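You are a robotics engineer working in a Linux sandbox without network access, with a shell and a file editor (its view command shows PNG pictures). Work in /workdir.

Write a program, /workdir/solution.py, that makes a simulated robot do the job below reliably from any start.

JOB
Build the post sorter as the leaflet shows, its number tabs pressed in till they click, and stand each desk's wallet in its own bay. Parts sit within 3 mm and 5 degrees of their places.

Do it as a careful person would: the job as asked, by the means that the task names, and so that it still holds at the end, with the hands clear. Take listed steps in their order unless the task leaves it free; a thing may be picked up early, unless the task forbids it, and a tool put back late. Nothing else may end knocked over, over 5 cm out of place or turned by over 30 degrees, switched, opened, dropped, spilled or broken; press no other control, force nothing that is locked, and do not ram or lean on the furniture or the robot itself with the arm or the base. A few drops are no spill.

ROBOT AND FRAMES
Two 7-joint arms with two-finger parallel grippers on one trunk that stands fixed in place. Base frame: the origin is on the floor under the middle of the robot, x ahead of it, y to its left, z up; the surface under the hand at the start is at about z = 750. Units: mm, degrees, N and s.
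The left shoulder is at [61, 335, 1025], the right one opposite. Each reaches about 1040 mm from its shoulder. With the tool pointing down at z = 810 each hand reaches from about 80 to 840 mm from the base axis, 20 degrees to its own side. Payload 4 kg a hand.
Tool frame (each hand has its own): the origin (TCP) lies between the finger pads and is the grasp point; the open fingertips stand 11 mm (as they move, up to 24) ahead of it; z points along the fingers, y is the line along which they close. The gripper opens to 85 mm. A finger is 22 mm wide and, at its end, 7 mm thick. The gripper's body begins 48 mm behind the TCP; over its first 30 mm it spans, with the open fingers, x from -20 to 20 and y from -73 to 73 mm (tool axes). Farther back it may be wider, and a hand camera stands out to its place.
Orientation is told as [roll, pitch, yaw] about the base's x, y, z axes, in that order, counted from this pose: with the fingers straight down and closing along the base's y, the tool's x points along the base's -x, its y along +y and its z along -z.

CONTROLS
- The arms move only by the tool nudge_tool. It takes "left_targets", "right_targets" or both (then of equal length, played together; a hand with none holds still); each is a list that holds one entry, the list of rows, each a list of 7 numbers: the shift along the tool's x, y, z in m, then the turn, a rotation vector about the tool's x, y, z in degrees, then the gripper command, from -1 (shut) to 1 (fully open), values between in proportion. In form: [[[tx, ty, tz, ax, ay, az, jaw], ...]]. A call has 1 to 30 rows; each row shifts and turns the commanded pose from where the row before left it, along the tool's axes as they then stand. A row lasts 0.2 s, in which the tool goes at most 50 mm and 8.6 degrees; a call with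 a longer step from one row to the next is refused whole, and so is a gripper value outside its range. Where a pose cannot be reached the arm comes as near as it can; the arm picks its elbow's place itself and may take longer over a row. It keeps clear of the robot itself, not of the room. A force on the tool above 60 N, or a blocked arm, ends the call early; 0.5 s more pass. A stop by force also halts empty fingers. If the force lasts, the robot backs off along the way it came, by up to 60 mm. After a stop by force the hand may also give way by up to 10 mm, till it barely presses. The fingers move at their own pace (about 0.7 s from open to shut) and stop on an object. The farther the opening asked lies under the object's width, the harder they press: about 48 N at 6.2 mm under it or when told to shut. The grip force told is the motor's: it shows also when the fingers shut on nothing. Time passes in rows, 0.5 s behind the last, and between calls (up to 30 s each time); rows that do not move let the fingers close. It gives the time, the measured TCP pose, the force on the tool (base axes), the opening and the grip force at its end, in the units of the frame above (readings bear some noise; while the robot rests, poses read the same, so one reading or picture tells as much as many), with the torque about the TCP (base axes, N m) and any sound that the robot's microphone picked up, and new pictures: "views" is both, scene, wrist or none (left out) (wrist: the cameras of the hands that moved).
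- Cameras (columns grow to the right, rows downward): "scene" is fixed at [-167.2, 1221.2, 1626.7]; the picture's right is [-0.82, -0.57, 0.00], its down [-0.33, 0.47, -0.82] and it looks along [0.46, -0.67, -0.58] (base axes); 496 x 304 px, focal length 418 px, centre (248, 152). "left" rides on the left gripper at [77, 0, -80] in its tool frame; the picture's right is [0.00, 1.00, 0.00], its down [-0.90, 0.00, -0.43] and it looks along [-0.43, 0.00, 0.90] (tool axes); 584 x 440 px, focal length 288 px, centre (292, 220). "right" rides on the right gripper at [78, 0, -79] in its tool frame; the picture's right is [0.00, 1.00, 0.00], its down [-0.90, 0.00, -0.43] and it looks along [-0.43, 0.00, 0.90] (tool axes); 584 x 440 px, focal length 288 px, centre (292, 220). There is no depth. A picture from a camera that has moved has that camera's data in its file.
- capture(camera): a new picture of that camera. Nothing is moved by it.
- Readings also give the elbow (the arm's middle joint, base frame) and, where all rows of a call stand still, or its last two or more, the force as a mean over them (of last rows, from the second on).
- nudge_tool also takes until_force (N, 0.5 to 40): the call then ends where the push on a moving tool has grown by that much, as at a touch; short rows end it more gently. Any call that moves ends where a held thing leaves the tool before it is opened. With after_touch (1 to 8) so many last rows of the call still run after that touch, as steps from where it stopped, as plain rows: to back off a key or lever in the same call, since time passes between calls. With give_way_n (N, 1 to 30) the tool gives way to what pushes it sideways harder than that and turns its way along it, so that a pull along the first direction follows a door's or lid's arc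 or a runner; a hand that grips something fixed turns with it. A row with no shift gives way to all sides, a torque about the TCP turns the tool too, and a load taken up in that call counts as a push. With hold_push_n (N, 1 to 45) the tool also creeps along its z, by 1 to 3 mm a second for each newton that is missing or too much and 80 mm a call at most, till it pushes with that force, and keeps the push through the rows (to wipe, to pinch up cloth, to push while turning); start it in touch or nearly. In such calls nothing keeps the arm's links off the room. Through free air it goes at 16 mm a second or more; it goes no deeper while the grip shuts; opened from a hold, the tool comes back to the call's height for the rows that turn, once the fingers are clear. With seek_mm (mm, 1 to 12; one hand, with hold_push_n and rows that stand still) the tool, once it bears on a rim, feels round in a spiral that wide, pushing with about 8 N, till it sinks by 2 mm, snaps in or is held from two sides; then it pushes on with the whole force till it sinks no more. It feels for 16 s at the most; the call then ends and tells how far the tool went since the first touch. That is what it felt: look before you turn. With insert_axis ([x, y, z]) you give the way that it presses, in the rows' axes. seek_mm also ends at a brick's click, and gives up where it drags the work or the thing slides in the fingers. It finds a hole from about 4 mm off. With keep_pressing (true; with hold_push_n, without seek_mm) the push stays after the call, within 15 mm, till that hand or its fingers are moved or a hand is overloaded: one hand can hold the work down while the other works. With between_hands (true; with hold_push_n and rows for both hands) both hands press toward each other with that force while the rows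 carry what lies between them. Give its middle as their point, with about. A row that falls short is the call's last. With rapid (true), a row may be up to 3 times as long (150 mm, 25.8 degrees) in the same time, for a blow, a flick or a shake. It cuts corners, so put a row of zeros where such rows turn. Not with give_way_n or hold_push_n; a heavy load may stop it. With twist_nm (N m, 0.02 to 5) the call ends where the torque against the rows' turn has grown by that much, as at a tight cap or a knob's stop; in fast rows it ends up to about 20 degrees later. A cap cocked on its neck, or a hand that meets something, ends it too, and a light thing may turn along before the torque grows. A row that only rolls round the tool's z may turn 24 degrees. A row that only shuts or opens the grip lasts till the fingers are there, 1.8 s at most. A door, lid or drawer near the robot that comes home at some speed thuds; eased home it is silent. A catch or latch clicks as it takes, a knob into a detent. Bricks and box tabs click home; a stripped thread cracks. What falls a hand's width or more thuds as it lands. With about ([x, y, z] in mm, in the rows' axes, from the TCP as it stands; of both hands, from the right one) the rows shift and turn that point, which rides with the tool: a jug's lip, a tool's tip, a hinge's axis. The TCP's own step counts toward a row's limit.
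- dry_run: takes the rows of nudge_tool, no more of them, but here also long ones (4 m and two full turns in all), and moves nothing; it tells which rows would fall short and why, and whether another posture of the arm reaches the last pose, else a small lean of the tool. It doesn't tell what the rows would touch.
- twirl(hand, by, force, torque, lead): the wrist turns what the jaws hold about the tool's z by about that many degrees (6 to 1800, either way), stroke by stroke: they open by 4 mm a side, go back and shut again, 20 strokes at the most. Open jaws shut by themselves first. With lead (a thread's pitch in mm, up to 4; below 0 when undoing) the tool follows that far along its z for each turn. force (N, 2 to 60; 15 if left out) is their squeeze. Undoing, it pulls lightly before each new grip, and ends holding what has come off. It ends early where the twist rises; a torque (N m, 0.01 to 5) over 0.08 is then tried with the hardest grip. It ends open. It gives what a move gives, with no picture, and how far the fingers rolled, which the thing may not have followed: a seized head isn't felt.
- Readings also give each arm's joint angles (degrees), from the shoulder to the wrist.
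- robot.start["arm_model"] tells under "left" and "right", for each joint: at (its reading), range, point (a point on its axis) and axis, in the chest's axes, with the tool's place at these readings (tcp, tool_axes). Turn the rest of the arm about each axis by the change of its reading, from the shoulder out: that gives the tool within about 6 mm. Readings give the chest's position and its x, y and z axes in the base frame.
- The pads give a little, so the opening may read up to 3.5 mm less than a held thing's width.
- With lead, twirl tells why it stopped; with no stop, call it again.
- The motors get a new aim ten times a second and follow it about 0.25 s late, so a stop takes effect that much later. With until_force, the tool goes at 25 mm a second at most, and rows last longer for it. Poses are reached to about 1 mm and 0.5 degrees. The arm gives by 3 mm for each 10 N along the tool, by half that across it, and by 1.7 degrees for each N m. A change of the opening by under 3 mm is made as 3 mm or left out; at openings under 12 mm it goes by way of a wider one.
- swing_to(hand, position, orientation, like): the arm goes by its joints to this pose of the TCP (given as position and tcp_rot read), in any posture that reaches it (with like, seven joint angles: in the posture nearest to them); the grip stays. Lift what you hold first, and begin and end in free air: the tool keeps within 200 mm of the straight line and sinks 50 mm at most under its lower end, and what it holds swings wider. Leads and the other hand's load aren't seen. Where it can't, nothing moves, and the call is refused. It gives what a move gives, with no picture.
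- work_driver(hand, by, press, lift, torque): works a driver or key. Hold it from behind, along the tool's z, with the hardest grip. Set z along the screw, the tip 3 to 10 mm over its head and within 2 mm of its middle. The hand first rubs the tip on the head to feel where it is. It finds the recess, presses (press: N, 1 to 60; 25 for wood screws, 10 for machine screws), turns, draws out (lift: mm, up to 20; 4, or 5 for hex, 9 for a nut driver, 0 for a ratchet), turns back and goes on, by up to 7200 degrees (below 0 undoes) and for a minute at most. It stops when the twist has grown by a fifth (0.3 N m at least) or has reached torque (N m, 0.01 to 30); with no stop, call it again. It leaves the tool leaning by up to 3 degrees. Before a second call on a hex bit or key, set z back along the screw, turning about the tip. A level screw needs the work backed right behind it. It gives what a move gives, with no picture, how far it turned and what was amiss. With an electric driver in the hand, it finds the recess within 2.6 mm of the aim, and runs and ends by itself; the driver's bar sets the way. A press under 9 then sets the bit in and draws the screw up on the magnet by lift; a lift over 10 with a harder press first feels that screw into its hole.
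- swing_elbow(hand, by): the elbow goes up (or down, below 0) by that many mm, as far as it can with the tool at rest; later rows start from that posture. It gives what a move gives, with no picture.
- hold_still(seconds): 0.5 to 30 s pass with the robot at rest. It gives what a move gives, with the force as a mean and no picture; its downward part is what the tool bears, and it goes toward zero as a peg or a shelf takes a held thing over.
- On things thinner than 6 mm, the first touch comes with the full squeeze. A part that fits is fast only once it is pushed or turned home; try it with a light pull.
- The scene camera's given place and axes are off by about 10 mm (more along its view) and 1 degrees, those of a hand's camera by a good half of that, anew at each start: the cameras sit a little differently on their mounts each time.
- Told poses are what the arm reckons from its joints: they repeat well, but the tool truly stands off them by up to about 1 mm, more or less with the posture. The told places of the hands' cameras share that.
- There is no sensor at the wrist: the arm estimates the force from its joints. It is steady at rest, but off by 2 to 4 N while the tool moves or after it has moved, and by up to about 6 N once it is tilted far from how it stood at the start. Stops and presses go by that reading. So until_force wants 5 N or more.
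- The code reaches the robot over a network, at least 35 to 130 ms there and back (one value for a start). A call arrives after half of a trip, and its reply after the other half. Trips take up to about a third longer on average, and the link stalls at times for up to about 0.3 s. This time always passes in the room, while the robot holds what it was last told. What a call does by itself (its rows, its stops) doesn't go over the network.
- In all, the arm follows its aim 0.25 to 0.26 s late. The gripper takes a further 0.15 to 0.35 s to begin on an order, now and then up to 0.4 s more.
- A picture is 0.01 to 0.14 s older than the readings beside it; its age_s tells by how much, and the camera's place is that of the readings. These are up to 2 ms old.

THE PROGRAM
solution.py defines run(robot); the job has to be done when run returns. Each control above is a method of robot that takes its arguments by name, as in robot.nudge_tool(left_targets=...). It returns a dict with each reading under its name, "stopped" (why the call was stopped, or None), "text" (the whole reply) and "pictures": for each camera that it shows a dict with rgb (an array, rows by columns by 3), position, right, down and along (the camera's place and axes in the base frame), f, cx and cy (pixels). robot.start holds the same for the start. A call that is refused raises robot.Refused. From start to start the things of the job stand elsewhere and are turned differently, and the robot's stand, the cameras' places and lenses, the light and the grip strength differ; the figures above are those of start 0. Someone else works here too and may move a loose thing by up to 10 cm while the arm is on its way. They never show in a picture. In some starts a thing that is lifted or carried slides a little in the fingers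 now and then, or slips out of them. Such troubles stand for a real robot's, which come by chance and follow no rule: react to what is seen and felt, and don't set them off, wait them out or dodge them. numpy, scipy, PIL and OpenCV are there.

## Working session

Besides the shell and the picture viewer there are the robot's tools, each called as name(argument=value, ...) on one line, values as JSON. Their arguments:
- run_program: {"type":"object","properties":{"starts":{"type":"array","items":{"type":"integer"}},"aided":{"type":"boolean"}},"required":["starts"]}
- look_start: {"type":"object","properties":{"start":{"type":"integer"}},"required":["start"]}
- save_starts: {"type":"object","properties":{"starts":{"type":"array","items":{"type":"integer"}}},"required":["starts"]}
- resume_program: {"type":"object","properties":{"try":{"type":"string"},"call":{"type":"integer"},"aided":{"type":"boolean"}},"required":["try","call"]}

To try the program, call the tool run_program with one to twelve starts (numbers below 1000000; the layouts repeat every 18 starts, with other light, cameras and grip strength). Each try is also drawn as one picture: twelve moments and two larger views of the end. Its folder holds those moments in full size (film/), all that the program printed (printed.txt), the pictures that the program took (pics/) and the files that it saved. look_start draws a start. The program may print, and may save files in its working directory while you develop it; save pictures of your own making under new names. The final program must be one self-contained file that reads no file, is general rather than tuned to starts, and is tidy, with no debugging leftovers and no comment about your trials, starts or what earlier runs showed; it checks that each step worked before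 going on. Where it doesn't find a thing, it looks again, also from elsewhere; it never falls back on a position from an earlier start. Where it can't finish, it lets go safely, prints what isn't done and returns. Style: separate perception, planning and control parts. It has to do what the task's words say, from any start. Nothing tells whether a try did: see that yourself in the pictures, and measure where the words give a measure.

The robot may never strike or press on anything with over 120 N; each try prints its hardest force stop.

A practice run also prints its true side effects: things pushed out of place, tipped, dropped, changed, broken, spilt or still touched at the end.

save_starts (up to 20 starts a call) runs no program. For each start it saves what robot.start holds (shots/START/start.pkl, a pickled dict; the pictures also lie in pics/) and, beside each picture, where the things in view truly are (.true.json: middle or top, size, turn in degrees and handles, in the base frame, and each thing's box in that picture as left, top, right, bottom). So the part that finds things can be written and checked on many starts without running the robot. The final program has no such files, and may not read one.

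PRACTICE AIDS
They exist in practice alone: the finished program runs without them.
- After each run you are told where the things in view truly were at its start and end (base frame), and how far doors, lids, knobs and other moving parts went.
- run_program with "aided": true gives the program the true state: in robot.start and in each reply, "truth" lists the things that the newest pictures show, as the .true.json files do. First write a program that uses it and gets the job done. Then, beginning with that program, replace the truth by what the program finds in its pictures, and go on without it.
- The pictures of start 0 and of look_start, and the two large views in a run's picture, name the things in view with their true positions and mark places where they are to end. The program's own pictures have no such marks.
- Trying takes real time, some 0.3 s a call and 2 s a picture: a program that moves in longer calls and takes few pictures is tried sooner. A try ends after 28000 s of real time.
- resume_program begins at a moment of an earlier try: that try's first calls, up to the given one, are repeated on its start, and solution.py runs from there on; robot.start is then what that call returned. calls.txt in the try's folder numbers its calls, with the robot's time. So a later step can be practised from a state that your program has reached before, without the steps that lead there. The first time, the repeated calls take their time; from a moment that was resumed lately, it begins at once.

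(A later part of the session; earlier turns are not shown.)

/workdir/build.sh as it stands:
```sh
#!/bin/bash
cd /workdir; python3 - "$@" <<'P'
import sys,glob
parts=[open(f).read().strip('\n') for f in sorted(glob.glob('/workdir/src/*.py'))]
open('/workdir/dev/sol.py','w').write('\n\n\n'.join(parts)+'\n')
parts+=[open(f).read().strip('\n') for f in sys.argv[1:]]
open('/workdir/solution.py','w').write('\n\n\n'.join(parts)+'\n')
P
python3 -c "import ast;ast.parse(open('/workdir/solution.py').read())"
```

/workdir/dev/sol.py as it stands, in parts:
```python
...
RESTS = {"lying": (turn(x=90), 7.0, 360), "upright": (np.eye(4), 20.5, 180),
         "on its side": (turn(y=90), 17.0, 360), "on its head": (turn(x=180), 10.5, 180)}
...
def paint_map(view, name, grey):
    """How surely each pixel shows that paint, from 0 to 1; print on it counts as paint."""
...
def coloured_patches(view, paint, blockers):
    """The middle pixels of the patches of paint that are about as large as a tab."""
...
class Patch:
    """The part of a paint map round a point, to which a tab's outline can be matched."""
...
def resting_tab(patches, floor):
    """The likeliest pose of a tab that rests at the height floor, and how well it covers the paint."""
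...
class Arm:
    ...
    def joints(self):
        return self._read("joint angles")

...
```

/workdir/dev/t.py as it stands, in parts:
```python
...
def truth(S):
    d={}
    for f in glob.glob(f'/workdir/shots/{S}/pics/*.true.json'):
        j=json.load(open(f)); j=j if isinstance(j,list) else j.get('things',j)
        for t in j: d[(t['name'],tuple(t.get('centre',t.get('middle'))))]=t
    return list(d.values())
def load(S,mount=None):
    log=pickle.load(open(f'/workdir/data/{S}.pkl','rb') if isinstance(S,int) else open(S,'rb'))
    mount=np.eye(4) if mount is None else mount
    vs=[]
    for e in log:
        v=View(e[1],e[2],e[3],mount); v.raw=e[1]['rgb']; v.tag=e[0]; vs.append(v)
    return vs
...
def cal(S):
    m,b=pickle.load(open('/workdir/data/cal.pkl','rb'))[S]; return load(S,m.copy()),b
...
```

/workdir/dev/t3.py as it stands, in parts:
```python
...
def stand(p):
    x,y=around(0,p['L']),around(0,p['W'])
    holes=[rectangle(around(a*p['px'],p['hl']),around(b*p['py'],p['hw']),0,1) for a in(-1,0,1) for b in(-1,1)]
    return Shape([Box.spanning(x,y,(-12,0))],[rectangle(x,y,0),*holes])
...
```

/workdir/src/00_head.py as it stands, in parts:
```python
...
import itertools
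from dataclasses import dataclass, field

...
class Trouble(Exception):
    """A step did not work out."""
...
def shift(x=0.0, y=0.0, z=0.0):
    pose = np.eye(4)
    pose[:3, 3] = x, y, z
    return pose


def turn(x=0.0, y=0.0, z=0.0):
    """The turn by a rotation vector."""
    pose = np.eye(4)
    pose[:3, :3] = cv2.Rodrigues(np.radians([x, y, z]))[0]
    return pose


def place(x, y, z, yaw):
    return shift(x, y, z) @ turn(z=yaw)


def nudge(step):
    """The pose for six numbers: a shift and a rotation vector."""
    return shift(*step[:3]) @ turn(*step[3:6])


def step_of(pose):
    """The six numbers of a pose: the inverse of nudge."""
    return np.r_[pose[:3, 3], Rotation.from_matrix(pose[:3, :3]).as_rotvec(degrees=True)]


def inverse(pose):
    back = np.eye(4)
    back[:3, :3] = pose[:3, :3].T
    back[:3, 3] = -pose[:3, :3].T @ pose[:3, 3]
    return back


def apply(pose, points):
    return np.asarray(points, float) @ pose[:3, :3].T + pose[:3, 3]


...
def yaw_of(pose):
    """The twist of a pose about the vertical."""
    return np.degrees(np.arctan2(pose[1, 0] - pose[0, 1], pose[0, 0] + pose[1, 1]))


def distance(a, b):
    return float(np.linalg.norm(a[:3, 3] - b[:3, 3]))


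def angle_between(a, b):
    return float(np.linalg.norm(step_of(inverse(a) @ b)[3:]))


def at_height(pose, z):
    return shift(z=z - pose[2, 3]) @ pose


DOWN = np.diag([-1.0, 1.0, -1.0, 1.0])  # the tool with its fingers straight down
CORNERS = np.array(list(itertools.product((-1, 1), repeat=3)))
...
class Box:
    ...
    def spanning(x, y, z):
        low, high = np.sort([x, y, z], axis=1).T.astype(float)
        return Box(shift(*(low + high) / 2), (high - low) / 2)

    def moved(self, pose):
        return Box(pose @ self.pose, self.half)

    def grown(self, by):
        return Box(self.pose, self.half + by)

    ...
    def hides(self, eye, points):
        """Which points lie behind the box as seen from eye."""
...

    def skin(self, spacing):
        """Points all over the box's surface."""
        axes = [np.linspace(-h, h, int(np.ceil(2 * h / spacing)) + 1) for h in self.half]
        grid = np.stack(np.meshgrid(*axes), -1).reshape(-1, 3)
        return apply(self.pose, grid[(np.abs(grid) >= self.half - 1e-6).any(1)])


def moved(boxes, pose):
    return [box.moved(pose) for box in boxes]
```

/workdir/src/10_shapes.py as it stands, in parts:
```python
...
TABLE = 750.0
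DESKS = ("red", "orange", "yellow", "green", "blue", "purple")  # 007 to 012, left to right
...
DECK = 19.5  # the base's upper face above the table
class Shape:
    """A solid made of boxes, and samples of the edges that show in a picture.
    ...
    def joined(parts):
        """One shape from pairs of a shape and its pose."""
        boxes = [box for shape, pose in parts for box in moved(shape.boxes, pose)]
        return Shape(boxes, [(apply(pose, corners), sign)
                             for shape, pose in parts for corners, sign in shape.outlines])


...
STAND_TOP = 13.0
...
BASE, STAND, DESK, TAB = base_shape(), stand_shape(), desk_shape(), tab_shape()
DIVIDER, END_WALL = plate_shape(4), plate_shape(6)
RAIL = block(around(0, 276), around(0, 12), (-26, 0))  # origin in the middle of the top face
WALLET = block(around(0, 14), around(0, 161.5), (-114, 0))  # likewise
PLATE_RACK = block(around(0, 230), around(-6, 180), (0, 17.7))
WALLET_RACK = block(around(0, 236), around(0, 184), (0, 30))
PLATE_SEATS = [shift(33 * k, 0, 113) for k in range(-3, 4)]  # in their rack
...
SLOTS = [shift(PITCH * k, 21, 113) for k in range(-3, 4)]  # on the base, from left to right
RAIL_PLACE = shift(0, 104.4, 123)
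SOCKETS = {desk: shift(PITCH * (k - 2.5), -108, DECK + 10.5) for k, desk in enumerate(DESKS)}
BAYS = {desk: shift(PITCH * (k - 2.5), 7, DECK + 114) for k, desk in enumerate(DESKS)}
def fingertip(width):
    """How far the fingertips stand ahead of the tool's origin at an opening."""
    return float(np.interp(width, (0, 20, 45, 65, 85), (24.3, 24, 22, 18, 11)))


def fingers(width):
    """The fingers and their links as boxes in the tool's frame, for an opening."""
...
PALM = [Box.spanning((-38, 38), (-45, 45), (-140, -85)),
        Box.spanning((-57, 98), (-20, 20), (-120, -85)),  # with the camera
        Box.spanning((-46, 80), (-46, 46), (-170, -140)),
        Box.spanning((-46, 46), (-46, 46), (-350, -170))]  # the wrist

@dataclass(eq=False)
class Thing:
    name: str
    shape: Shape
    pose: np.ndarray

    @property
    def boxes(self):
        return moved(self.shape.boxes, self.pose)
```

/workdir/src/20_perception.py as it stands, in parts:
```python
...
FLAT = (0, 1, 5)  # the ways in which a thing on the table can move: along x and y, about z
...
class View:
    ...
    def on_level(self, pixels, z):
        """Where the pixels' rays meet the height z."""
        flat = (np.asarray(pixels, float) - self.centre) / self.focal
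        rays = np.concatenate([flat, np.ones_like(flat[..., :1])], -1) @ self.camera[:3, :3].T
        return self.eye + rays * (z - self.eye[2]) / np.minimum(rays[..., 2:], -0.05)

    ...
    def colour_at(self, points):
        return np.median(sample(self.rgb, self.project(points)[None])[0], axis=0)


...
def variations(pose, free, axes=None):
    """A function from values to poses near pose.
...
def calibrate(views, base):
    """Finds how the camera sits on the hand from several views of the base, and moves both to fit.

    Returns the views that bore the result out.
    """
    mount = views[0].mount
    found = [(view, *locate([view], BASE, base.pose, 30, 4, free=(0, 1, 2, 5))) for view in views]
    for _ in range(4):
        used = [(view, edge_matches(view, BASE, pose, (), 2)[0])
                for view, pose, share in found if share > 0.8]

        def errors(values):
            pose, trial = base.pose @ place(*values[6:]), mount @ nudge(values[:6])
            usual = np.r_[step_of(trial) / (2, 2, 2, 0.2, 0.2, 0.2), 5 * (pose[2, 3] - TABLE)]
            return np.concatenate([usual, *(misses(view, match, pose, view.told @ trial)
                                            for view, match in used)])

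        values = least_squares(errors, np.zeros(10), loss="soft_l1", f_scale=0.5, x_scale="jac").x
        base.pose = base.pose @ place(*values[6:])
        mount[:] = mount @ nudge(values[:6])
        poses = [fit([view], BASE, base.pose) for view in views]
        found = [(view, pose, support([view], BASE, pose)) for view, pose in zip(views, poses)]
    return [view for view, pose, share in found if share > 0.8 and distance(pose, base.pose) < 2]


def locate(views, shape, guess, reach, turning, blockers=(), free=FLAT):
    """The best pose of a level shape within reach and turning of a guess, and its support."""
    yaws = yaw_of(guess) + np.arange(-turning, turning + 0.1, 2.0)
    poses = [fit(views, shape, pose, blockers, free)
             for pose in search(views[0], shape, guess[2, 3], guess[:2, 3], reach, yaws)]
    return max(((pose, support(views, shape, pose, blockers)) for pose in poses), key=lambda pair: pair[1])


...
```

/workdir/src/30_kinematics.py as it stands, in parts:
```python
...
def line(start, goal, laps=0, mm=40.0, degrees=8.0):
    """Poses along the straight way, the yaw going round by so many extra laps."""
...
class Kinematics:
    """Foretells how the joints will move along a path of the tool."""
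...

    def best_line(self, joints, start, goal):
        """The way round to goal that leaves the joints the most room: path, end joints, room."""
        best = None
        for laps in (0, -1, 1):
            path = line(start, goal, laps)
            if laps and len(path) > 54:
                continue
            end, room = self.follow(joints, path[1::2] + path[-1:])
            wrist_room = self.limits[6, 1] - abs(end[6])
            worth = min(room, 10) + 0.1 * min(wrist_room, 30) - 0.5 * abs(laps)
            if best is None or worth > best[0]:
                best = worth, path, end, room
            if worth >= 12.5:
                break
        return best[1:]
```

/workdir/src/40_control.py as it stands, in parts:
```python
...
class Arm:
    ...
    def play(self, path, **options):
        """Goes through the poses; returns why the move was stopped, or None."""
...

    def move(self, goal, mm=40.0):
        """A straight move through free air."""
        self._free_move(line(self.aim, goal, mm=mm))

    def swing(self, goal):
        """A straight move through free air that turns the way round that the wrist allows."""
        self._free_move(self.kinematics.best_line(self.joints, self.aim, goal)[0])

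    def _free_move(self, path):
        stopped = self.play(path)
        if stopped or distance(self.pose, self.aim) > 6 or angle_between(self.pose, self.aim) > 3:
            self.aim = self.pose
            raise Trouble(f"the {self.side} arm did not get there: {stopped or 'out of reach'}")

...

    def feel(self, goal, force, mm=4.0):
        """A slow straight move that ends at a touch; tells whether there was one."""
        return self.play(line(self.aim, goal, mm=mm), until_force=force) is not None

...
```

View /workdir/v/a.png

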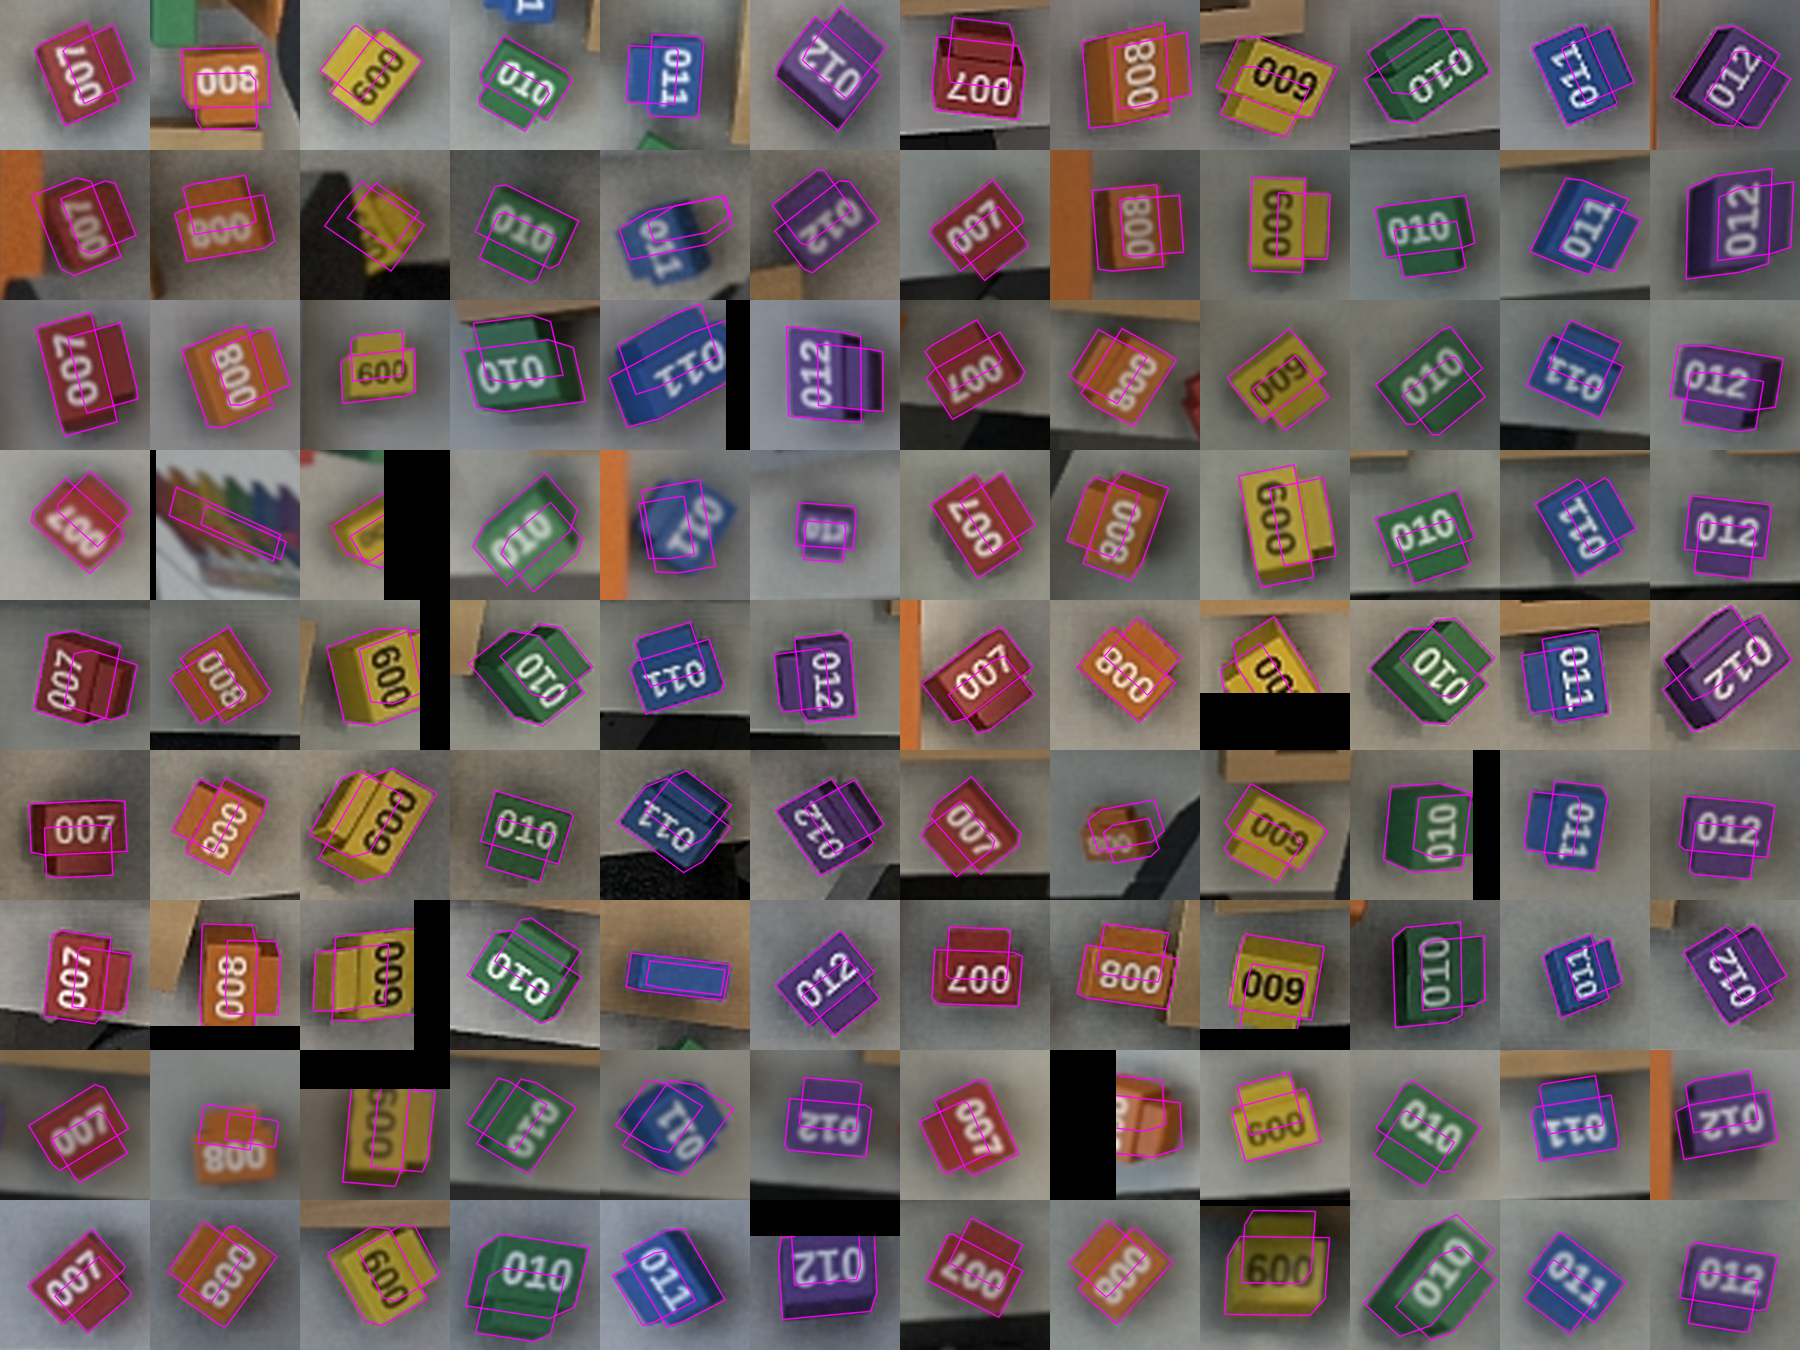

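```bash
cd /workdir; python3 - <<'E'
s=open('src/00_head.py').read()
a=s.index('    def skin('); b=s.index('def moved(boxes')
s=s[:a].rstrip()+'\n\n\n'+s[b:]
s=s.replace('from dataclasses import dataclass, field','from dataclasses import dataclass')
open('src/00_head.py','w').write(s)
s=open('src/10_shapes.py').read()
s=s[:s.index('@dataclass(eq=False)')]+'''@dataclass(eq=False)
class Thing:
    name: str
    shape: Shape
    pose: np.ndarray
    carrier: "Thing" = None  # what it stands in

    @property
    def boxes(self):
        return moved(self.shape.boxes, self.pose)


class World:
    """Where the things are believed to be."""

    def __init__(self):
        self.things = {}
        self.grey = None  # the base's colour in the hand's camera

    def __getitem__(self, name):
        return self.things[name]

    def add(self, name, shape, pose, carrier=None):
        self.things[name] = Thing(name, shape, pose, carrier)
        return self.things[name]

    def boxes(self, *but):
        return [box for thing in self.things.values() if thing not in but for box in thing.boxes]

    def riders(self, carrier):
        return [thing for thing in self.things.values() if thing.carrier is carrier]

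    def assembly(self, carrier):
        """The shape of a thing with all that stands in it."""
        back = inverse(carrier.pose)
        return Shape.joined([(thing.shape, back @ thing.pose) for thing in (carrier, *self.riders(carrier))])

    def move(self, carrier, pose):
        for thing in self.riders(carrier):
            thing.pose = pose @ inverse(carrier.pose) @ thing.pose
        carrier.pose = pose
'''
open('src/10_shapes.py','w').write(s)
s=open('src/20_perception.py').read()
s=s.replace("5 * (pose[2, 3] - TABLE)","30 * (pose[2, 3] - TABLE)").replace('''        values = least_squares(errors, np.zeros(10), loss="soft_l1", f_scale=0.5, x_scale="jac").x''','''        values = least_squares(errors, np.zeros(10), loss="soft_l1", f_scale=0.5, x_scale="jac").x''')
s=s.replace('''    found = [(view, *locate([view], BASE, base.pose, 30, 4, free=(0, 1, 2, 5))) for view in views]
''','''    found = [(view, *locate([view], BASE, base.pose, 30, 4, free=(0, 1, 2, 5))) for view in views]
    base.pose = at_height(base.pose, TABLE)
''').replace('''            pose, trial = base.pose @ place(*values[6:]), mount @ nudge(values[:6])
            usual = np.r_[step_of(trial) / (2, 2, 2, 0.2, 0.2, 0.2), 30 * (pose[2, 3] - TABLE)]
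''','''            pose, trial = posed(values[6:]), mount @ nudge(values[:6])
            usual = step_of(trial) / (2, 2, 2, 0.2, 0.2, 0.2)
''').replace("np.zeros(10)","np.zeros(9)").replace("base.pose = base.pose @ place(*values[6:])","base.pose = posed(values[6:])").replace('''if share > 0.8]

        def errors''','''if share > 0.8]
        posed = variations(base.pose, FLAT)

        def errors''')
open('src/20_perception.py','w').write(s)

s=open('src/30_kinematics.py').read()
a=s.index('    def best_line(')
s=s[:a]+'''    def best_laps(self, joints, start, goal):
        """The way round to goal that leaves the joints the most room: laps, end joints, room."""
        best = None
        for laps in (0, -1, 1):
            path = line(start, goal, laps)
            if laps and len(path) > 56:
                continue
            end, room = self.follow(joints, path[1::2] + path[-1:])
            worth = min(room, 15) - 2 * abs(laps)
            if best is None or worth > best[0]:
                best = worth, laps, end, room
            if worth >= 13:
                break
        return best[1:]
'''
open('src/30_kinematics.py','w').write(s)
E
cat > src/32_planning.py <<'E'
# ======================================================================================
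# Planning: clearance, routes and grips
# ======================================================================================

FURNITURE = [Box.spanning((0, 1300), (-1000, 1400), (TABLE - 100, TABLE)),
             Box.spanning((-300, 40), (-500, 500), (TABLE, 1500)),  # the robot's mast and shoulders
             Box.spanning((-30, 130), (265, 405), (TABLE, 1100)),
             Box.spanning((-30, 130), (-405, -265), (TABLE, 1100))]
CROSSING_HEIGHTS = (830, 870, 930, 990, 1050)


def hand(width):
    """The hand's boxes, the bulky ones with some room to spare."""
    return fingers(width) + [box.grown(4) for box in PALM]


class Obstacles:
    def __init__(self, boxes):
        self.poses = np.array([box.pose for box in boxes + FURNITURE])
        self.halves = np.array([box.half for box in boxes + FURNITURE])

    def clearance(self, boxes, path):
        """The least gap, up to 30 mm, that the boxes leave when carried along the path."""
        poses = (np.array(path)[:, None] @ np.array([box.pose for box in boxes])).reshape(-1, 4, 4)
        halves = np.tile([box.half for box in boxes], (len(path), 1))
        middles = np.einsum("nmi,mij->nmj", poses[:, None, :3, 3] - self.poses[:, :3, 3], self.poses[:, :3, :3])
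        apart = np.linalg.norm(np.maximum(np.abs(middles) - self.halves, 0), axis=2)
        i, j = np.nonzero(apart < np.linalg.norm(halves, axis=1)[:, None] + 30)
        if not len(i):
            return 30.0
        # Separating axes, in each obstacle's frame: both boxes' own and their cross products.
        own = np.einsum("nij,nik->njk", poses[i, :3, :3], self.poses[j, :3, :3])
        fixed = np.broadcast_to(np.eye(3), own.shape)
        axes = np.concatenate([fixed, own, np.cross(fixed[:, :, None], own[:, None]).reshape(-1, 9, 3)], 1)
        lengths = np.linalg.norm(axes, axis=2)
        gaps = (np.abs(np.einsum("nak,nk->na", axes, middles[i, j]))
                - np.einsum("nak,nk->na", np.abs(axes), self.halves[j])
                - np.einsum("naj,nj->na", np.abs(np.einsum("nak,njk->naj", axes, own)), halves[i]))
        gaps = np.where(lengths > 0.05, gaps / np.maximum(lengths, 0.05), -np.inf)
        return min(float(gaps.max(1).min()), 30.0)


def shaft(pose, height=140):
    """Poses straight above one, as the hand passes them on its way down."""
    return [shift(z=z) @ pose for z in range(0, height, 10)]


@dataclass
class Route:
    legs: list  # paths: up, across, down
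    joints: np.ndarray  # at the end
    room: float  # the joints' least room to their limits


def plan_route(kinematics, joints, start, goal, solid, obstacles, lowest=0):
    """The lowest way up, across and down on which solid passes over the obstacles."""
    for height in (h for h in CROSSING_HEIGHTS if h >= lowest):
        first, second = (at_height(pose, max(height, pose[2, 3])) for pose in (start, goal))
        if height < CROSSING_HEIGHTS[-1] and obstacles.clearance(solid, [first, second]) < 14:
            continue
        up, down = (line(a, b) if distance(a, b) > 0.5 else [] for a, b in ((start, first), (second, goal)))
        raised, room_up = kinematics.follow(joints, up[1::2] + up[-1:])
        laps, over, room = kinematics.best_laps(raised, first, second)
        if obstacles.clearance(solid, line(first, second, laps, mm=14, degrees=6)) >= 14:
            end, room_down = kinematics.follow(over, down[1::2] + down[-1:])
            return Route([up, line(first, second, laps), down], end, min(room_up, room, room_down))
    return Route([], joints, -np.inf)


@dataclass
class Carry:
    """A way to take a thing and to set it down."""
    grip: np.ndarray  # the tool in the thing's frame
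    width: float  # of the thing between the fingers
    opening: float  # of the fingers as they come and leave
    goal: np.ndarray  # the thing, set down
    cost: float = 0.0


def best_carry(arm, thing, carries, obstacles):
    """The cheapest of the carries, counting tight gaps and strained joints as costs; or None."""
    def gap_at(pose, carry):
        return min(obstacles.clearance(hand(carry.opening), shaft(pose)),
                   obstacles.clearance(hand(carry.width), [pose]))

    best, best_cost, picks = None, np.inf, {}
    for carry in sorted(carries, key=lambda carry: carry.cost):
        if carry.cost >= best_cost:
            break
        taking, leaving = thing.pose @ carry.grip, carry.goal @ carry.grip
        key = carry.grip.tobytes(), carry.opening
        if key not in picks:
            gap = gap_at(taking, carry)
            picks[key] = gap, gap > 0 and plan_route(arm.kinematics, arm.joints, arm.aim, taking,
                                                     hand(carry.opening), obstacles)
        gap, there = picks[key]
        if not there or there.room < 2 or carry.cost + strain(gap, there.room) >= best_cost:
            continue
        gap = min(gap, gap_at(leaving, carry))
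        if gap <= 0 or carry.cost + strain(gap, there.room) >= best_cost:
            continue
        solid = hand(carry.width) + moved(thing.shape.boxes, inverse(carry.grip))
        on = plan_route(arm.kinematics, there.joints, taking, leaving, solid, obstacles)
        cost = carry.cost + strain(gap, min(there.room, on.room))
        if on.room >= 2 and cost < best_cost:
            best, best_cost = carry, cost
    return best


def strain(gap, room):
    return 8 * max(2.5 - gap, 0) + max(18 - room, 0)


def grip_pose(tip, closing, tilt, width):
    """The tool with its fingertips' middle at tip, closing along a level direction, tilted about it."""
    yaw = np.degrees(np.arctan2(closing[1], closing[0])) - 90
    return place(*tip, yaw) @ DOWN @ turn(y=tilt) @ shift(z=-fingertip(width))


def plate_carries(plate, goal):
    width = 2 * plate.shape.boxes[0].half[0]
    return [Carry(grip_pose((0, 0, -34), (way, 0), 0, width), width, width + 16, goal, cost)
            for way, cost in ((1, 0), (-1, 8))]  # the camera sees more of the plate from over its high end


def rail_carries(goal):
    return [Carry(grip_pose((x, 0, -18), (0, way), 0, 12), 12, 28, goal @ turn(z=flip), abs(x) / 10)
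            for x in (-21, 21, -63, 63) for way in (-1, 1) for flip in (0, 180)]


def wallet_carries(goal):
    carries = []
    for way, flip, tilt, y in itertools.product((-1, 1), (0, 180), (0, -15, 15, -28, 28, -40, 40), (0, -35, 35)):
        depth = 23 - 9 * abs(np.sin(np.radians(tilt)))
        cost = abs(tilt) / 4 + abs(y) / 6 + flip / 60
        carries.append(Carry(grip_pose((0, y, -depth), (way, 0), tilt, 14), 14, 26, goal @ turn(z=flip), cost))
    return carries


def is_upright(tab_pose):
    return tab_pose[2, 2] > 0.95


def tab_grips(pose, floor):
    """Grips on a resting tab: the tool in the tab's frame, the width held, a cost."""
    for axis, width, centre in ((0, 34, 0), (1, 14, 0), (2, 31, -5)):
        if abs(pose[2, axis]) > 0.3:
            continue
        for way, tilt in itertools.product((-1, 1), (0, -12, 12, -24, 24, -35, 35, -45, 45, -55, 55)):
            lean = abs(np.sin(np.radians(tilt)))
            middle = apply(pose, (0, 0, centre))
            heading = grip_pose(middle, way * pose[:3, axis], tilt, width)[:2, 2]
            for raised in (0, 4):
                z = max(floor + 3 + 11 * lean, middle[2] - 6) + raised
                tool = grip_pose((*(middle[:2] + 9 * heading), z), way * pose[:3, axis], tilt, width)
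                yield inverse(pose) @ tool, width, 2 * raised + (4 if axis == 2 else 0)


def tab_carries(tab, floor, stand, rest):
    """Ways to set a tab on the stand's top so that it rests as named."""
    turned, height, _ = RESTS[rest]
    carries = []
    for grip, width, cost in tab_grips(tab.pose, floor):
        for x, yaw in itertools.product((-33, 33), range(0, 360, 30)):
            goal = stand.pose @ place(x, 0, STAND_TOP + height, yaw) @ turned
            tool = goal @ grip
            if tool[2, 2] < -0.55 and abs(tool[2, 1]) < 0.1:
                turning = angle_between(tab.pose, goal) / 60
                carries += [Carry(grip, width, width + spare, goal, cost + turning + (12 - spare))
                            for spare in (12, 7)]
    return carries


def socket_carries(goal):
    """Ways to take an upright tab by its faces and to put it in its socket."""
    return [Carry(grip_pose((0, 0, -depth), (0, way), 0, 14), 14, 14 + spare, goal @ turn(z=flip),
                  (6 - depth) + (12 - spare))
            for way in (-1, 1) for flip in (0, 180) for depth in (6, 1, -3) for spare in (12, 8)]


def camera_over(x, y, z, yaw, lean):
    """The tool's pose that puts its camera at a point."""
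    return place(x, y, z, yaw) @ DOWN @ turn(y=lean) @ shift(-77, 0, 80)


def plan_view(arm, target, ranges, blockers, obstacles, solid, turned=0):
    """A route to a pose from which the camera looks down on target, from the first range that will do.

    turned says how far round from the present yaw the hand had best be.
    """
    present = yaw_of(arm.aim @ DOWN)
    outward = np.degrees(np.arctan2(target[1] - 335, target[0] - 61))
    rim = np.array(target) + 20 * CORNERS * (1, 1, 0)
    for reach, back in itertools.product(ranges, (0, 0.2, 0.45)):
        eye = target + reach * np.array([-back * np.cos(np.radians(outward)), -back * np.sin(np.radians(outward)), 1])
        if back < 0.4 and any(box.hides(eye, rim).any() for box in blockers):
            continue
        options = [(present + turned + step, 12) for step in (0, 45, -45, 90, -90, 135, -135, 180)] if not back else []
        for yaw, lean in options + [(outward + 180, 25 + 30 * back), (outward, -10 - 20 * back)]:
            pose = camera_over(*eye, yaw, lean)
            if obstacles.clearance(solid, shaft(pose)) > 12:
                route = plan_route(arm.kinematics, arm.joints, arm.aim, pose, solid, obstacles)
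                if route.room > 8:
                    return route
    raise Trouble(f"there is no way to look at {np.round(target)}")
E
python3 - <<'E'
s=open('/workdir/src/40_control.py').read()
a=s.index('    def move(self'); b=s.index('    def feel(')
s=s[:a]+'''    def move(self, goal, mm=40.0):
        """A straight move through free air."""
        self.follow([line(self.aim, goal, mm=mm)])

    def follow(self, legs):
        """Moves through free air along the paths, with a halt after each."""
        for path in filter(None, legs):
            stopped = self.play(path)
            if stopped or distance(self.pose, self.aim) > 6 or angle_between(self.pose, self.aim) > 3:
                self.aim = self.pose
                raise Trouble(f"the {self.side} arm did not get there: {stopped or 'out of reach'}")

'''+s[b:]
open('/workdir/src/40_control.py','w').write(s)
E
./build.sh; cd dev; cat > t12.py <<'E'
from t import *
# offline planning test on perceived worlds
W=pickle.load(open('/workdir/data/w.pkl','rb'))
class A: pass
def world(S):
    vs,b=cal(S); T=truth(S); w=W[S]; wo=World()
    wo.grey=vs[1].colour_at(apply(b,[[x,y,DECK] for x in (-105,-63,-21,21,63,105) for y in (-30,0,30)]))
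    base=wo.add('base',BASE,b)
    pl=[t for t in T if t['size'][1]==193]; c=np.mean([t['centre'] for t in pl],0); pr=wo.add('plate rack',PLATE_RACK,place(c[0],c[1],750,pl[0]['yaw']))
    for k,s in enumerate(PLATE_SEATS): wo.add(f'plate {k}',END_WALL if k in(1,4) else DIVIDER,pr.pose@s,pr)
    wr=wo.add('wallet rack',WALLET_RACK,w['wr'])
    for n in DESKS:
        t=[t for t in T if t['name'].startswith(n+' post')][0]; wo.add(n+' wallet',WALLET,place(*t['centre'][:2],868,t['yaw']),wr)
    t=[t for t in T if 'rail' in t['name']][0]; wo.add('rail',RAIL,place(*t['centre'][:2],776,t['yaw']))
    bl=wo.boxes(base)
    wo.add('stand',STAND,w['stand']); wo.add('desk',DESK,w['desk'] if S!=13 else place(249,-321,750,-5.6))
    for n in DESKS:
        best=None
        for v in vs[1:6]+vs[13:]:
            paint=paint_map(v,n,wo.grey)
            for px in coloured_patches(v,paint,bl)[:3]:
                P=v.on_level(px,TABLE+15); pose,ov=resting_tab([Patch(v,paint,P,bl)],TABLE+(3 if (S,n)==(12,'blue') else 0))
                if abs(pose[2,1])<.9 and (S,n)!=(12,'blue'): ov-=.2
                if best is None or ov>best[0]: best=ov,pose
            if best and best[0]>.86: break
        if best[0]<.75: print('weak',S,n,best[0])
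        wo.add(n+' tab',TAB,best[1])
    return wo
pickle.dump({S:world(S) for S in range(18)},open('/workdir/data/worlds.pkl','wb'))
E
python3 t12.py; cat > t13.py <<'E'
from t import *
WS=pickle.load(open('/workdir/data/worlds.pkl','rb'))
class A: pass
def tilt(p): return round(float(np.degrees(np.arccos(-p[2,2]))*np.sign(p[2,0]+1e-9)))
for S in map(int,sys.argv[1:] or range(18)):
    wo=WS[S]; st=pickle.load(open(f'/workdir/shots/{S}/start.pkl','rb')); arm=A(); arm.kinematics=Kinematics(st,'left'); arm.joints=np.array(st['left_joint angles']); arm.aim=shift(*st['left_position'])@DOWN
    base=wo['base']; t0=time.time(); s=f'{S}'
    def do(th,cs,label=''):
        ob=Obstacles(wo.boxes(th)); c=best_carry(arm,th,cs,ob)
        if c is None: return None,f' {label}FAIL'
        a,b=th.pose@c.grip,c.goal@c.grip
        r=plan_route(arm.kinematics,arm.joints,arm.aim,a,hand(c.opening),ob); r2=plan_route(arm.kinematics,r.joints,a,b,hand(c.width)+moved(th.shape.boxes,inverse(c.grip)),ob)
        g=min(ob.clearance(hand(c.opening),shaft(p)) for p in(a,b)); arm.joints,arm.aim=r2.joints,b; th.pose=c.goal
        return c,f' {label}{min(r.room,r2.room):.0f}/{g:.0f}'+(f'/t{tilt(a)}' if tilt(a) else '')
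    s+=' P'
    for k,sl in zip((1,4,0,2,3,5,6),(0,6,1,2,3,4,5)): s+=do(wo[f'plate {k}'],plate_carries(wo[f'plate {k}'],base.pose@SLOTS[sl]))[1]
    s+=' R'+do(wo['rail'],rail_carries(base.pose@RAIL_PLACE))[1]+'\n   T'
    for n in DESKS:
        tab=wo[n+' tab']; floor=TABLE; s+=' '+n[:3]
        if not is_upright(tab.pose):
            c,m=do(tab,tab_carries(tab,floor,wo['stand'],'upright'),'u')
            if c is None:
                c,m=do(tab,tab_carries(tab,floor,wo['stand'],'lying'),'l'); s+=m
                if c: c,m=do(tab,tab_carries(tab,TABLE+13,wo['stand'],'upright'),'u')
            s+=m
        tab.pose=tab.pose if is_upright(tab.pose) else wo['stand'].pose@shift(33,0,33.5)
        s+=do(tab,socket_carries(base.pose@SOCKETS[n]),'s')[1]; tab.pose=base.pose@SOCKETS[n]
    s+='\n   W'
    for n in DESKS: s+=do(wo[n+' wallet'],wallet_carries(base.pose@BAYS[n]))[1]
    print(s,f'{time.time()-t0:.0f}s',flush=True)
E
(python3 t13.py 0 1 2 3 4 5 6 7 8 > /tmp/a & python3 t13.py 9 10 11 12 13 14 15 16 17 > /tmp/b; wait; cat /tmp/a /tmp/b)
```

```text
weak 6 blue 0.1945835411033222
weak 11 orange 0.7409377314580817
weak 14 orange 0.6483720966905396
weak 14 blue 0.5196501321279534
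weak 15 orange 0.7484822257202078
0 P 25/4 43/4 35/4 39/4 39/4 40/4 41/4 R 20/8
   T red l15/2/t-12 u10/4/t-35 s13/4 ora l16/3/t12 uFAIL s14/5 yel l19/4/t-35 u13/4/t-35 s7/5 gre l16/4/t-24 uFAIL s12/5 blu u16/3/t-45 s13/5 pur l2/0/t-12 u5/4/t-45 s14/4
   W 17/2/t15 16/2/t15 6/2/t-15 FAIL FAIL FAIL 30s
1 P 7/4 35/4 FAIL 22/4 31/4 38/4 38/4 R 34/8
   T red u16/4/t-35 s22/5 ora u32/2/t-35 s30/5 yel l18/1/t-35 uFAIL s21/5 gre u22/4/t-35 s22/5 blu u3/4/t-35 s30/5 pur lFAIL lFAIL s39/5
   W 40/2/t15 39/2/t15 38/2/t15 38/2/t15 39/2/t15 41/2/t15 13s
2 P 26/4 31/4 11/4 31/4 34/4 32/4 31/4 R 31/8
   T red lFAIL lFAIL s10/4 ora l17/4/t-24 uFAIL s10/5 yel l17/4/t45 u16/4/t-45 s10/5 gre l14/3/t-35 u10/4/t35 s9/5 blu l14/4/t24 uFAIL s7/5 pur l12/4 u20/2/t-35 s6/4
   W 8/2/t-15 20/2/t-15 16/2/t-15 14/2/t-15 12/2/t-15 11/2/t-15 28s
3 P 29/4 32/4 25/4 30/4 31/4 33/4 33/4 R 38/8
   T red u25/4/t-35 s24/4 ora lFAIL lFAIL s24/5 yel u24/4/t45 s23/5 gre l18/4/t12 uFAIL s25/5 blu l29/4 u27/4/t35 s27/5 pur l29/4 u19/4/t-45 s24/5
   W 27/2/t15 26/2/t15 27/2/t15 28/2/t15 23/2/t-15 31/2/t-15 12s
4 P 25/4 FAIL 16/4 30/4 32/4 31/4 17/4 R 27/8
   T red u24/4/t55 s24/4 ora u15/4/t35 s21/5 yel u25/1/t45 s20/5 gre u10/4/t-35 s17/5 blu u32/4/t55 s37/5 pur l23/3 u35/4/t-35 s18/5
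   W 8/2/t-15 20/5/t28 26/2/t15 16/6/t28 6/2/t15 FAIL 15s
5 P 26/4 40/4 35/4 38/4 40/4 41/4 42/4 R 34/8
   T red l37/4 u48/4/t-35 s17/4 ora u20/1/t-35 s17/5 yel u22/4/t45 s18/5 gre l22/4/t24 u30/4/t-45 s18/5 blu l18/4/t-12 u19/4/t-35 s20/5 pur l21/3 uFAIL s23/5
   W 19/2/t15 18/2/t15 19/2/t15 20/2/t15 23/2/t15 26/2/t15 16s
6 P 32/4 40/4 34/4 35/4 37/4 40/4 43/4 R 29/8
   T red l22/4/t12 uFAIL s9/4 ora u6/3/t35 s6/5 yel l11/4/t24 uFAIL s12/5 gre u14/3/t-35 sFAIL blu sFAIL pur l4/2/t-24 uFAIL s21/4
   W 14/2/t-15 15/2/t-15 17/2/t-15 20/2/t-15 23/2/t-15 27/2/t-15 30s
7 P 12/4 20/4 19/4 26/4 33/4 36/4 36/4 R 33/8
   T red u24/4/t-35 s20/4 ora u24/4/t-35 s20/5 yel u19/2/t55 s31/5 gre u31/4/t-35 s31/5 blu l25/3 u6/4/t-35 s18/5 pur u22/4/t-35 s26/4
   W 18/2/t15 20/2/t15 26/2/t15 22/2/t15 19/2/t15 18/2/t-15 16s
8 P 34/4 45/4 38/4 41/4 42/4 44/4 45/4 R 25/8
   T red u14/2/t35 s14/4 ora u14/4/t45 s15/5 yel u18/4/t45 s16/5 gre u19/1/t-35 s18/5 blu l23/4 u19/4/t-35 s19/5 pur u14/4/t-35 s19/5
   W 18/2/t15 6/5/t-28 10/2/t-15 18/2/t-15 25/2/t-15 28/2/t-15 16s
9 P 26/4 31/4 33/4 35/4 35/4 36/4 35/4 R 27/8
   T red lFAIL lFAIL s32/4 ora l19/3 u9/4/t-35 s28/5 yel l41/3 u20/4/t35 s22/5 gre u20/4/t-35 s27/5 blu l28/4 u23/4/t-45 s19/5 pur l31/4 u20/4/t-35 s26/5
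   W 16/2/t15 21/2/t15 25/2/t15 28/2/t15 31/2/t15 33/2/t15 19s
10 P 35/4 41/4 34/4 34/4 34/4 36/4 38/4 R 31/8
   T red lFAIL lFAIL s10/4 ora u12/4/t45 s9/5 yel l11/3 u22/4/t-45 s9/5 gre l14/3/t12 u14/4/t35 s10/5 blu l16/4/t-24 uFAIL s13/5 pur l15/4/t24 uFAIL s16/4
   W 15/2/t-15 14/2/t-15 14/2/t-15 13/2/t15 17/2/t-15 20/2/t-15 25s
11 P 37/4 42/4 36/4 35/4 36/4 37/4 35/4 R 16/8
   T red u10/1/t-35 s12/5 ora u16/4/t35 s11/5 yel u15/1/t35 s10/5 gre u15/4/t45 s11/5 blu u16/4/t-35 s13/5 pur l18/4 uFAIL s17/4
   W 14/2/t15 FAIL 13/2/t15 14/2/t15 17/2/t-15 19/2/t15 16s
12 P 20/4 37/4 3/4 19/4 33/4 39/4 41/4 R 25/8
   T red u18/3/t-35 s21/5 ora u21/3/t45 s25/5 yel l27/4/t24 u11/4/t-35 s20/5 gre l17/3/t12 u16/4/t35 s14/5 blu lFAIL lFAIL s30/5 pur u23/4/t35 s14/5
   W 29/2/t15 17/4/t28 20/2/t15 19/2/t15 32/2/t15 32/2/t15 17s
13 P 13/4 20/4 20/4 27/4 33/4 33/4 32/4 R 35/8
   T red u6/4/t-35 s20/4 ora l25/3 u19/4/t-35 s22/5 yel u14/4/t35 s25/5 gre lFAIL lFAIL s36/5 blu l39/4 u17/4/t45 s17/5 pur u25/1/t35 s25/4
   W 22/2/t15 16/2/t15 33/2/t15 29/2/t15 33/2/t15 30/2/t15 16s
14 P 6/4 18/4 FAIL 17/4 20/4 12/4 13/4 R 15/8
   T red u23/1/t35 s14/4 ora l23/4 uFAIL s32/5 yel lFAIL lFAIL s31/5 gre u23/2/t35 s22/5 blu u14/4/t35 s23/5 pur l25/4 u26/4/t-45 s22/5
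   W FAIL FAIL FAIL FAIL FAIL FAIL 24s
15 P 38/4 46/4 34/4 41/4 42/4 43/4 40/4 R 31/8
   T red l36/4 uFAIL s16/4 ora l20/4/t24 u8/4/t35 s14/5 yel l18/4/t24 u20/4/t-45 s16/5 gre l18/4/t24 uFAIL s17/5 blu l21/4/t-12 u19/4/t45 s19/5 pur lFAIL lFAIL s22/5
   W 16/2/t15 12/2/t15 19/2/t15 14/2/t15 19/2/t15 19/2/t15 29s
16 P 20/4 29/4 15/4 28/4 30/4 33/4 34/4 R 24/8
   T red l21/4/t12 u31/4/t-35 s27/4 ora l36/4 u42/4/t-35 s30/5 yel l31/2/t45 u13/4/t-35 s31/5 gre l39/4/t12 u19/4/t-35 s19/5 blu l17/4/t-12 u13/4/t-35 s20/5 pur u27/4/t-35 s26/4
   W 14/2/t15 19/5/t28 25/2/t15 23/6/t28 29/2/t15 24/2/t15 23s
17 P 32/4 23/4 31/4 33/4 34/4 34/4 33/4 R 28/8
   T red u24/4/t-35 s31/4 ora u17/4/t-45 s33/5 yel lFAIL lFAIL s56/5 gre l39/4/t12 u31/4/t-35 s31/5 blu u18/4/t-35 s22/5 pur l29/4 u23/4/t35 s21/4
   W 24/2/t15 18/5/t-28 20/2/t-15 15/2/t15 12/2/t-15 FAIL 15s
```

```bash
cd /workdir/dev; cat > t14.py <<'E'
from t import *
st=pickle.load(open(f'/workdir/shots/0/start.pkl','rb')); K=Kinematics(st,'left')
print(K.limits.T); print(K.rest); print(K.points.round()); print(K.axes)
j0=np.array(st['left_joint angles']); a=shift(*st['left_position'])@DOWN
# reach map: vertical tool z=800, best over laps for yaw 180
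for y in (300,100,0,-100,-200):
    row=[]
    for x in (230,300,400,500,600,650,700,750):
        g=place(x,y,790,180)@DOWN; r=plan_route(K,j0,a,g,hand(40),Obstacles([]),990); row.append(f'{r.room:5.0f} {str(r.joints.round().astype(int)):32}' if x in(230,500,650) else f'{r.room:5.0f}')
    print(y,*row)
E
python3 t14.py; grep -h -i "joint" /workdir/runs/012_start12/calls.txt | head -2; head -c 900 /workdir/runs/012_start12/calls.txt
```

```text
[[-175. -126. -175.    2. -175. -117. -175.]
 [ 175.  126.  175.  145.  175.  117.  175.]]
[  11.62   17.96   30.5    90.95   -9.4    73.69 -159.69]
[[  60.  330.  896.]
 [  61.  335. 1025.]
 [ 126.  328. 1225.]
 [ 191.  310. 1424.]
 [ 381.  373. 1364.]
 [ 476.  408. 1335.]
 [ 476.  408. 1167.]]
[[ 0.    0.   -1.  ]
 [ 0.2   0.98  0.  ]
 [ 0.3  -0.06  0.95]
 [-0.3   0.94  0.16]
 [ 0.9   0.33 -0.28]
 [-0.35  0.94 -0.  ]
 [-0.   -0.   -1.  ]]
300   -10 [ 11  22   2 155 -17   2   8]        2    19    22 [  0  38  -5 107   6  35  -9]       22    22 [-2 53 -9 72  9 55 -9]              22  -inf
100    10 [ 49  27  -6 135   9  18 -62]       18    21    21 [ 21  44 -10  95  10  42 -36]       21    21 [ 17  59 -11  60  10  62 -27]       -5  -inf
0    20 [ 55  33 -11 120  13  28 -75]       20    20    20 [ 30  49 -12  83  12  50 -46]       20    -0 [ 26  65 -10  45  10  71 -34]     -inf  -inf
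-100    19 [ 59  41 -14 102  15  39 -82]       19    19    20 [ 38  56 -13  66  13  59 -52]     -inf  -inf [ 33  52 -11  49   9  80 -40]     -inf  -inf
-200    19 [ 63  50 -17  81  17  51 -85]       19    19  -inf [ 46  68 -13  39  13  74 -55]     -inf  -inf [  84  123  190   63  125  189 -183]  -inf  -inf
1 1.3 s nudge_tool
2 7.8 s nudge_tool
3 9.6 s nudge_tool
4 15.5 s nudge_tool
5 16.3 s nudge_tool
6 16.3 s capture
7 19.3 s nudge_tool
8 20.0 s nudge_tool
9 20.1 s capture
10 23.0 s nudge_tool
11 23.8 s nudge_tool
12 23.8 s capture
13 25.8 s nudge_tool
14 26.5 s nudge_tool
15 26.6 s capture
16 29.1 s nudge_tool
17 29.9 s nudge_tool
18 29.9 s capture
19 32.5 s nudge_tool
20 33.2 s nudge_tool
21 33.3 s capture
22 38.2 s nudge_tool
23 38.9 s nudge_tool
24 39.0 s capture
25 42.3 s nudge_tool
26 43.1 s nudge_tool
27 43.1 s capture
28 46.5 s nudge_tool
29 47.3 s nudge_tool
30 47.3 s capture
31 50.7 s nudge_tool
32 51.4 s nudge_tool
33 51.5 s capture
34 53.6 s nudge_tool
35 54.4 s nudge_tool
36 54.5 s capture
37 58.4 s nudge_tool
38 59.1 s nudge_tool
39 59.2 s capture
40 63.0 s nudge_tool
41 63.7 s nudge_tool
42 63.8 s capture
43 65.1 s nudge_tool
44 69.2 s nudge_tool
45 70.0 s nudge_tool
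46 70.
```

```bash
cd /workdir/dev; sed -e "s|; arm.joints,arm.aim=r2.joints,b; th.pose=c.goal|; arm.joints,arm.aim=r2.joints,b; th.pose=c.goal; print(th.name,xy(a@DOWN).round(),r.joints.round(),round(r.room),xy(b@DOWN).round(),r2.joints.round(),round(r2.room))|" t13.py > t13b.py; python3 t13b.py 14 | cut -c1-190
```

```text
plate 1 [652. 641. 853. 173.] [-37.  63. -31.  43.  28.  79.  23.] 19 [551. 162. 853. -11.] [-14.  58. -66.  86.  54.  72. 132.] 6
plate 4 [640. 542. 853. 173.] [-32.  54. -27.  61.  23.  69.  14.] 37 [601. 409. 853. -11.] [  -4.   42.    8.   81.   -6.   57. -156.] 18
plate 2 [648. 608. 853. 173.] [-36.  60. -29.  51.  26.  75.  20.] 19 [568. 244. 853. -11.] [-23.  57. -65.  87.  53.  71. 141.] 17
plate 3 [644. 575. 853. 173.] [-33.  56. -26.  56.  22.  71.  18.] 29 [576. 285. 853. -11.] [-27.  56. -62.  86.  51.  70. 148.] 20
plate 5 [636. 509. 853. 173.] [-28.  52. -22.  66.  19.  66.  13.] 23 [584. 327. 853. -11.] [   8.   40.   13.   87.  -10.   54. -161.] 12
plate 6 [632. 477. 853. 173.] [-27.  51. -26.  69.  22.  65.   7.] 13 [593. 368. 853. -11.] [   1.   41.    9.   84.   -7.   55. -159.] 15
rail [443. 616. 782. -88.] [-40.  42.  -5. 100.   6.  39. -60.] 15 [ 490.  281.  879. -101.] [ -4.  29. -14. 103.   9.  49. -94.] 42
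red tab [355.  55. 782.  34.] [-15.  75. -71.  99.  40.  60.  84.] 23 [385. -59. 791.  26.] [ 61.  63. -30.  93.  78.  86.  22.] 29
red tab [408. -48. 807. -64.] [ 16.  60. -62.  89.  57.  66. 154.] 19 [ 682.  157.  803. -101.] [ 18.  59.   6.  56.  -6.  65. -91.] 14
orange tab [373. 161. 776.  20.] [  1.  41. -38. 122.  48.  33.  85.] 23 [408. -48. 789.  26.] [ 25.  52. -39.  90.  39.  52.  76.] 25
orange tab [413.  18. 807. -94.] [  55.   40.   20.  101.  -19.   43. -110.] 44 [ 690.  198.  803. -101.] [ 20.  59.  21.  57. -20.  67. -80.] 32
yellow tab [413.  18. 807. -94.] [  55.   40.   21.  101.  -20.   43. -109.] 32 [ 698.  240.  803. -101.] [ 17.  59.  22.  57. -21.  67. -75.] 31
green tab [ 334.  -43.  782. -121.] [  87.   57.   30.   84.    4.   64. -127.] 31 [383. -46. 791.  -4.] [ 68.  54. -14. 122. 103.  65.   9.] 23
green tab [408. -48. 807.  86.] [ 32.  46. -25.  90.  24.  49.  28.] 22 [707. 281. 803.  79.] [ -6.  62. -27.  54.  25.  68.  84.] 28
blue tab [ 328. -163.  778. -119.] [  81.   69.   20.   49.    7.   87. -133.] 14 [387. -46. 791.  -4.] [ 66.  54. -17. 121. 104.  67.  10.] 23
blue tab [408. -48. 807.  86.] [ 31.  47. -28.  90.  27.  50.  26.] 23 [715. 322. 803.  79.] [-10.  64. -30.  52.  28.  70.  87.] 25
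purple tab [347. 102. 776.  -7.] [  9.  43. -42. 120.  50.  36. 100.] 25 [408. -48. 789.  -4.] [ 23.  53. -43.  90.  43.  54. 104.] 27
purple tab [398. -47. 790.  -4.] [ 64.  47. -10. 119. 100.  48.  21.] 26 [410. -28. 793.  86.] [-13.  62. -52. 116.  -2.   5.  82.] 26
purple tab [408. -48. 807. 176.] [ 74.  50.  46.  92. -41.  56. -10.] 23 [ 723.  363.  803. -101.] [ 16.  70.  59.  51. -54.  81. -52.] 22
14 P 6/4 18/4 FAIL 17/4 20/4 12/4 13/4 R 15/8
   T red u23/1/t35 s14/4 ora l23/4 uFAIL s32/5 yel lFAIL lFAIL s31/5 gre u23/2/t35 s22/5 blu u14/4/t35 s23/5 pur l25/4 u26/4/t-45 s22/5
   W FAIL FAIL FAIL FAIL FAIL FAIL 23s
```

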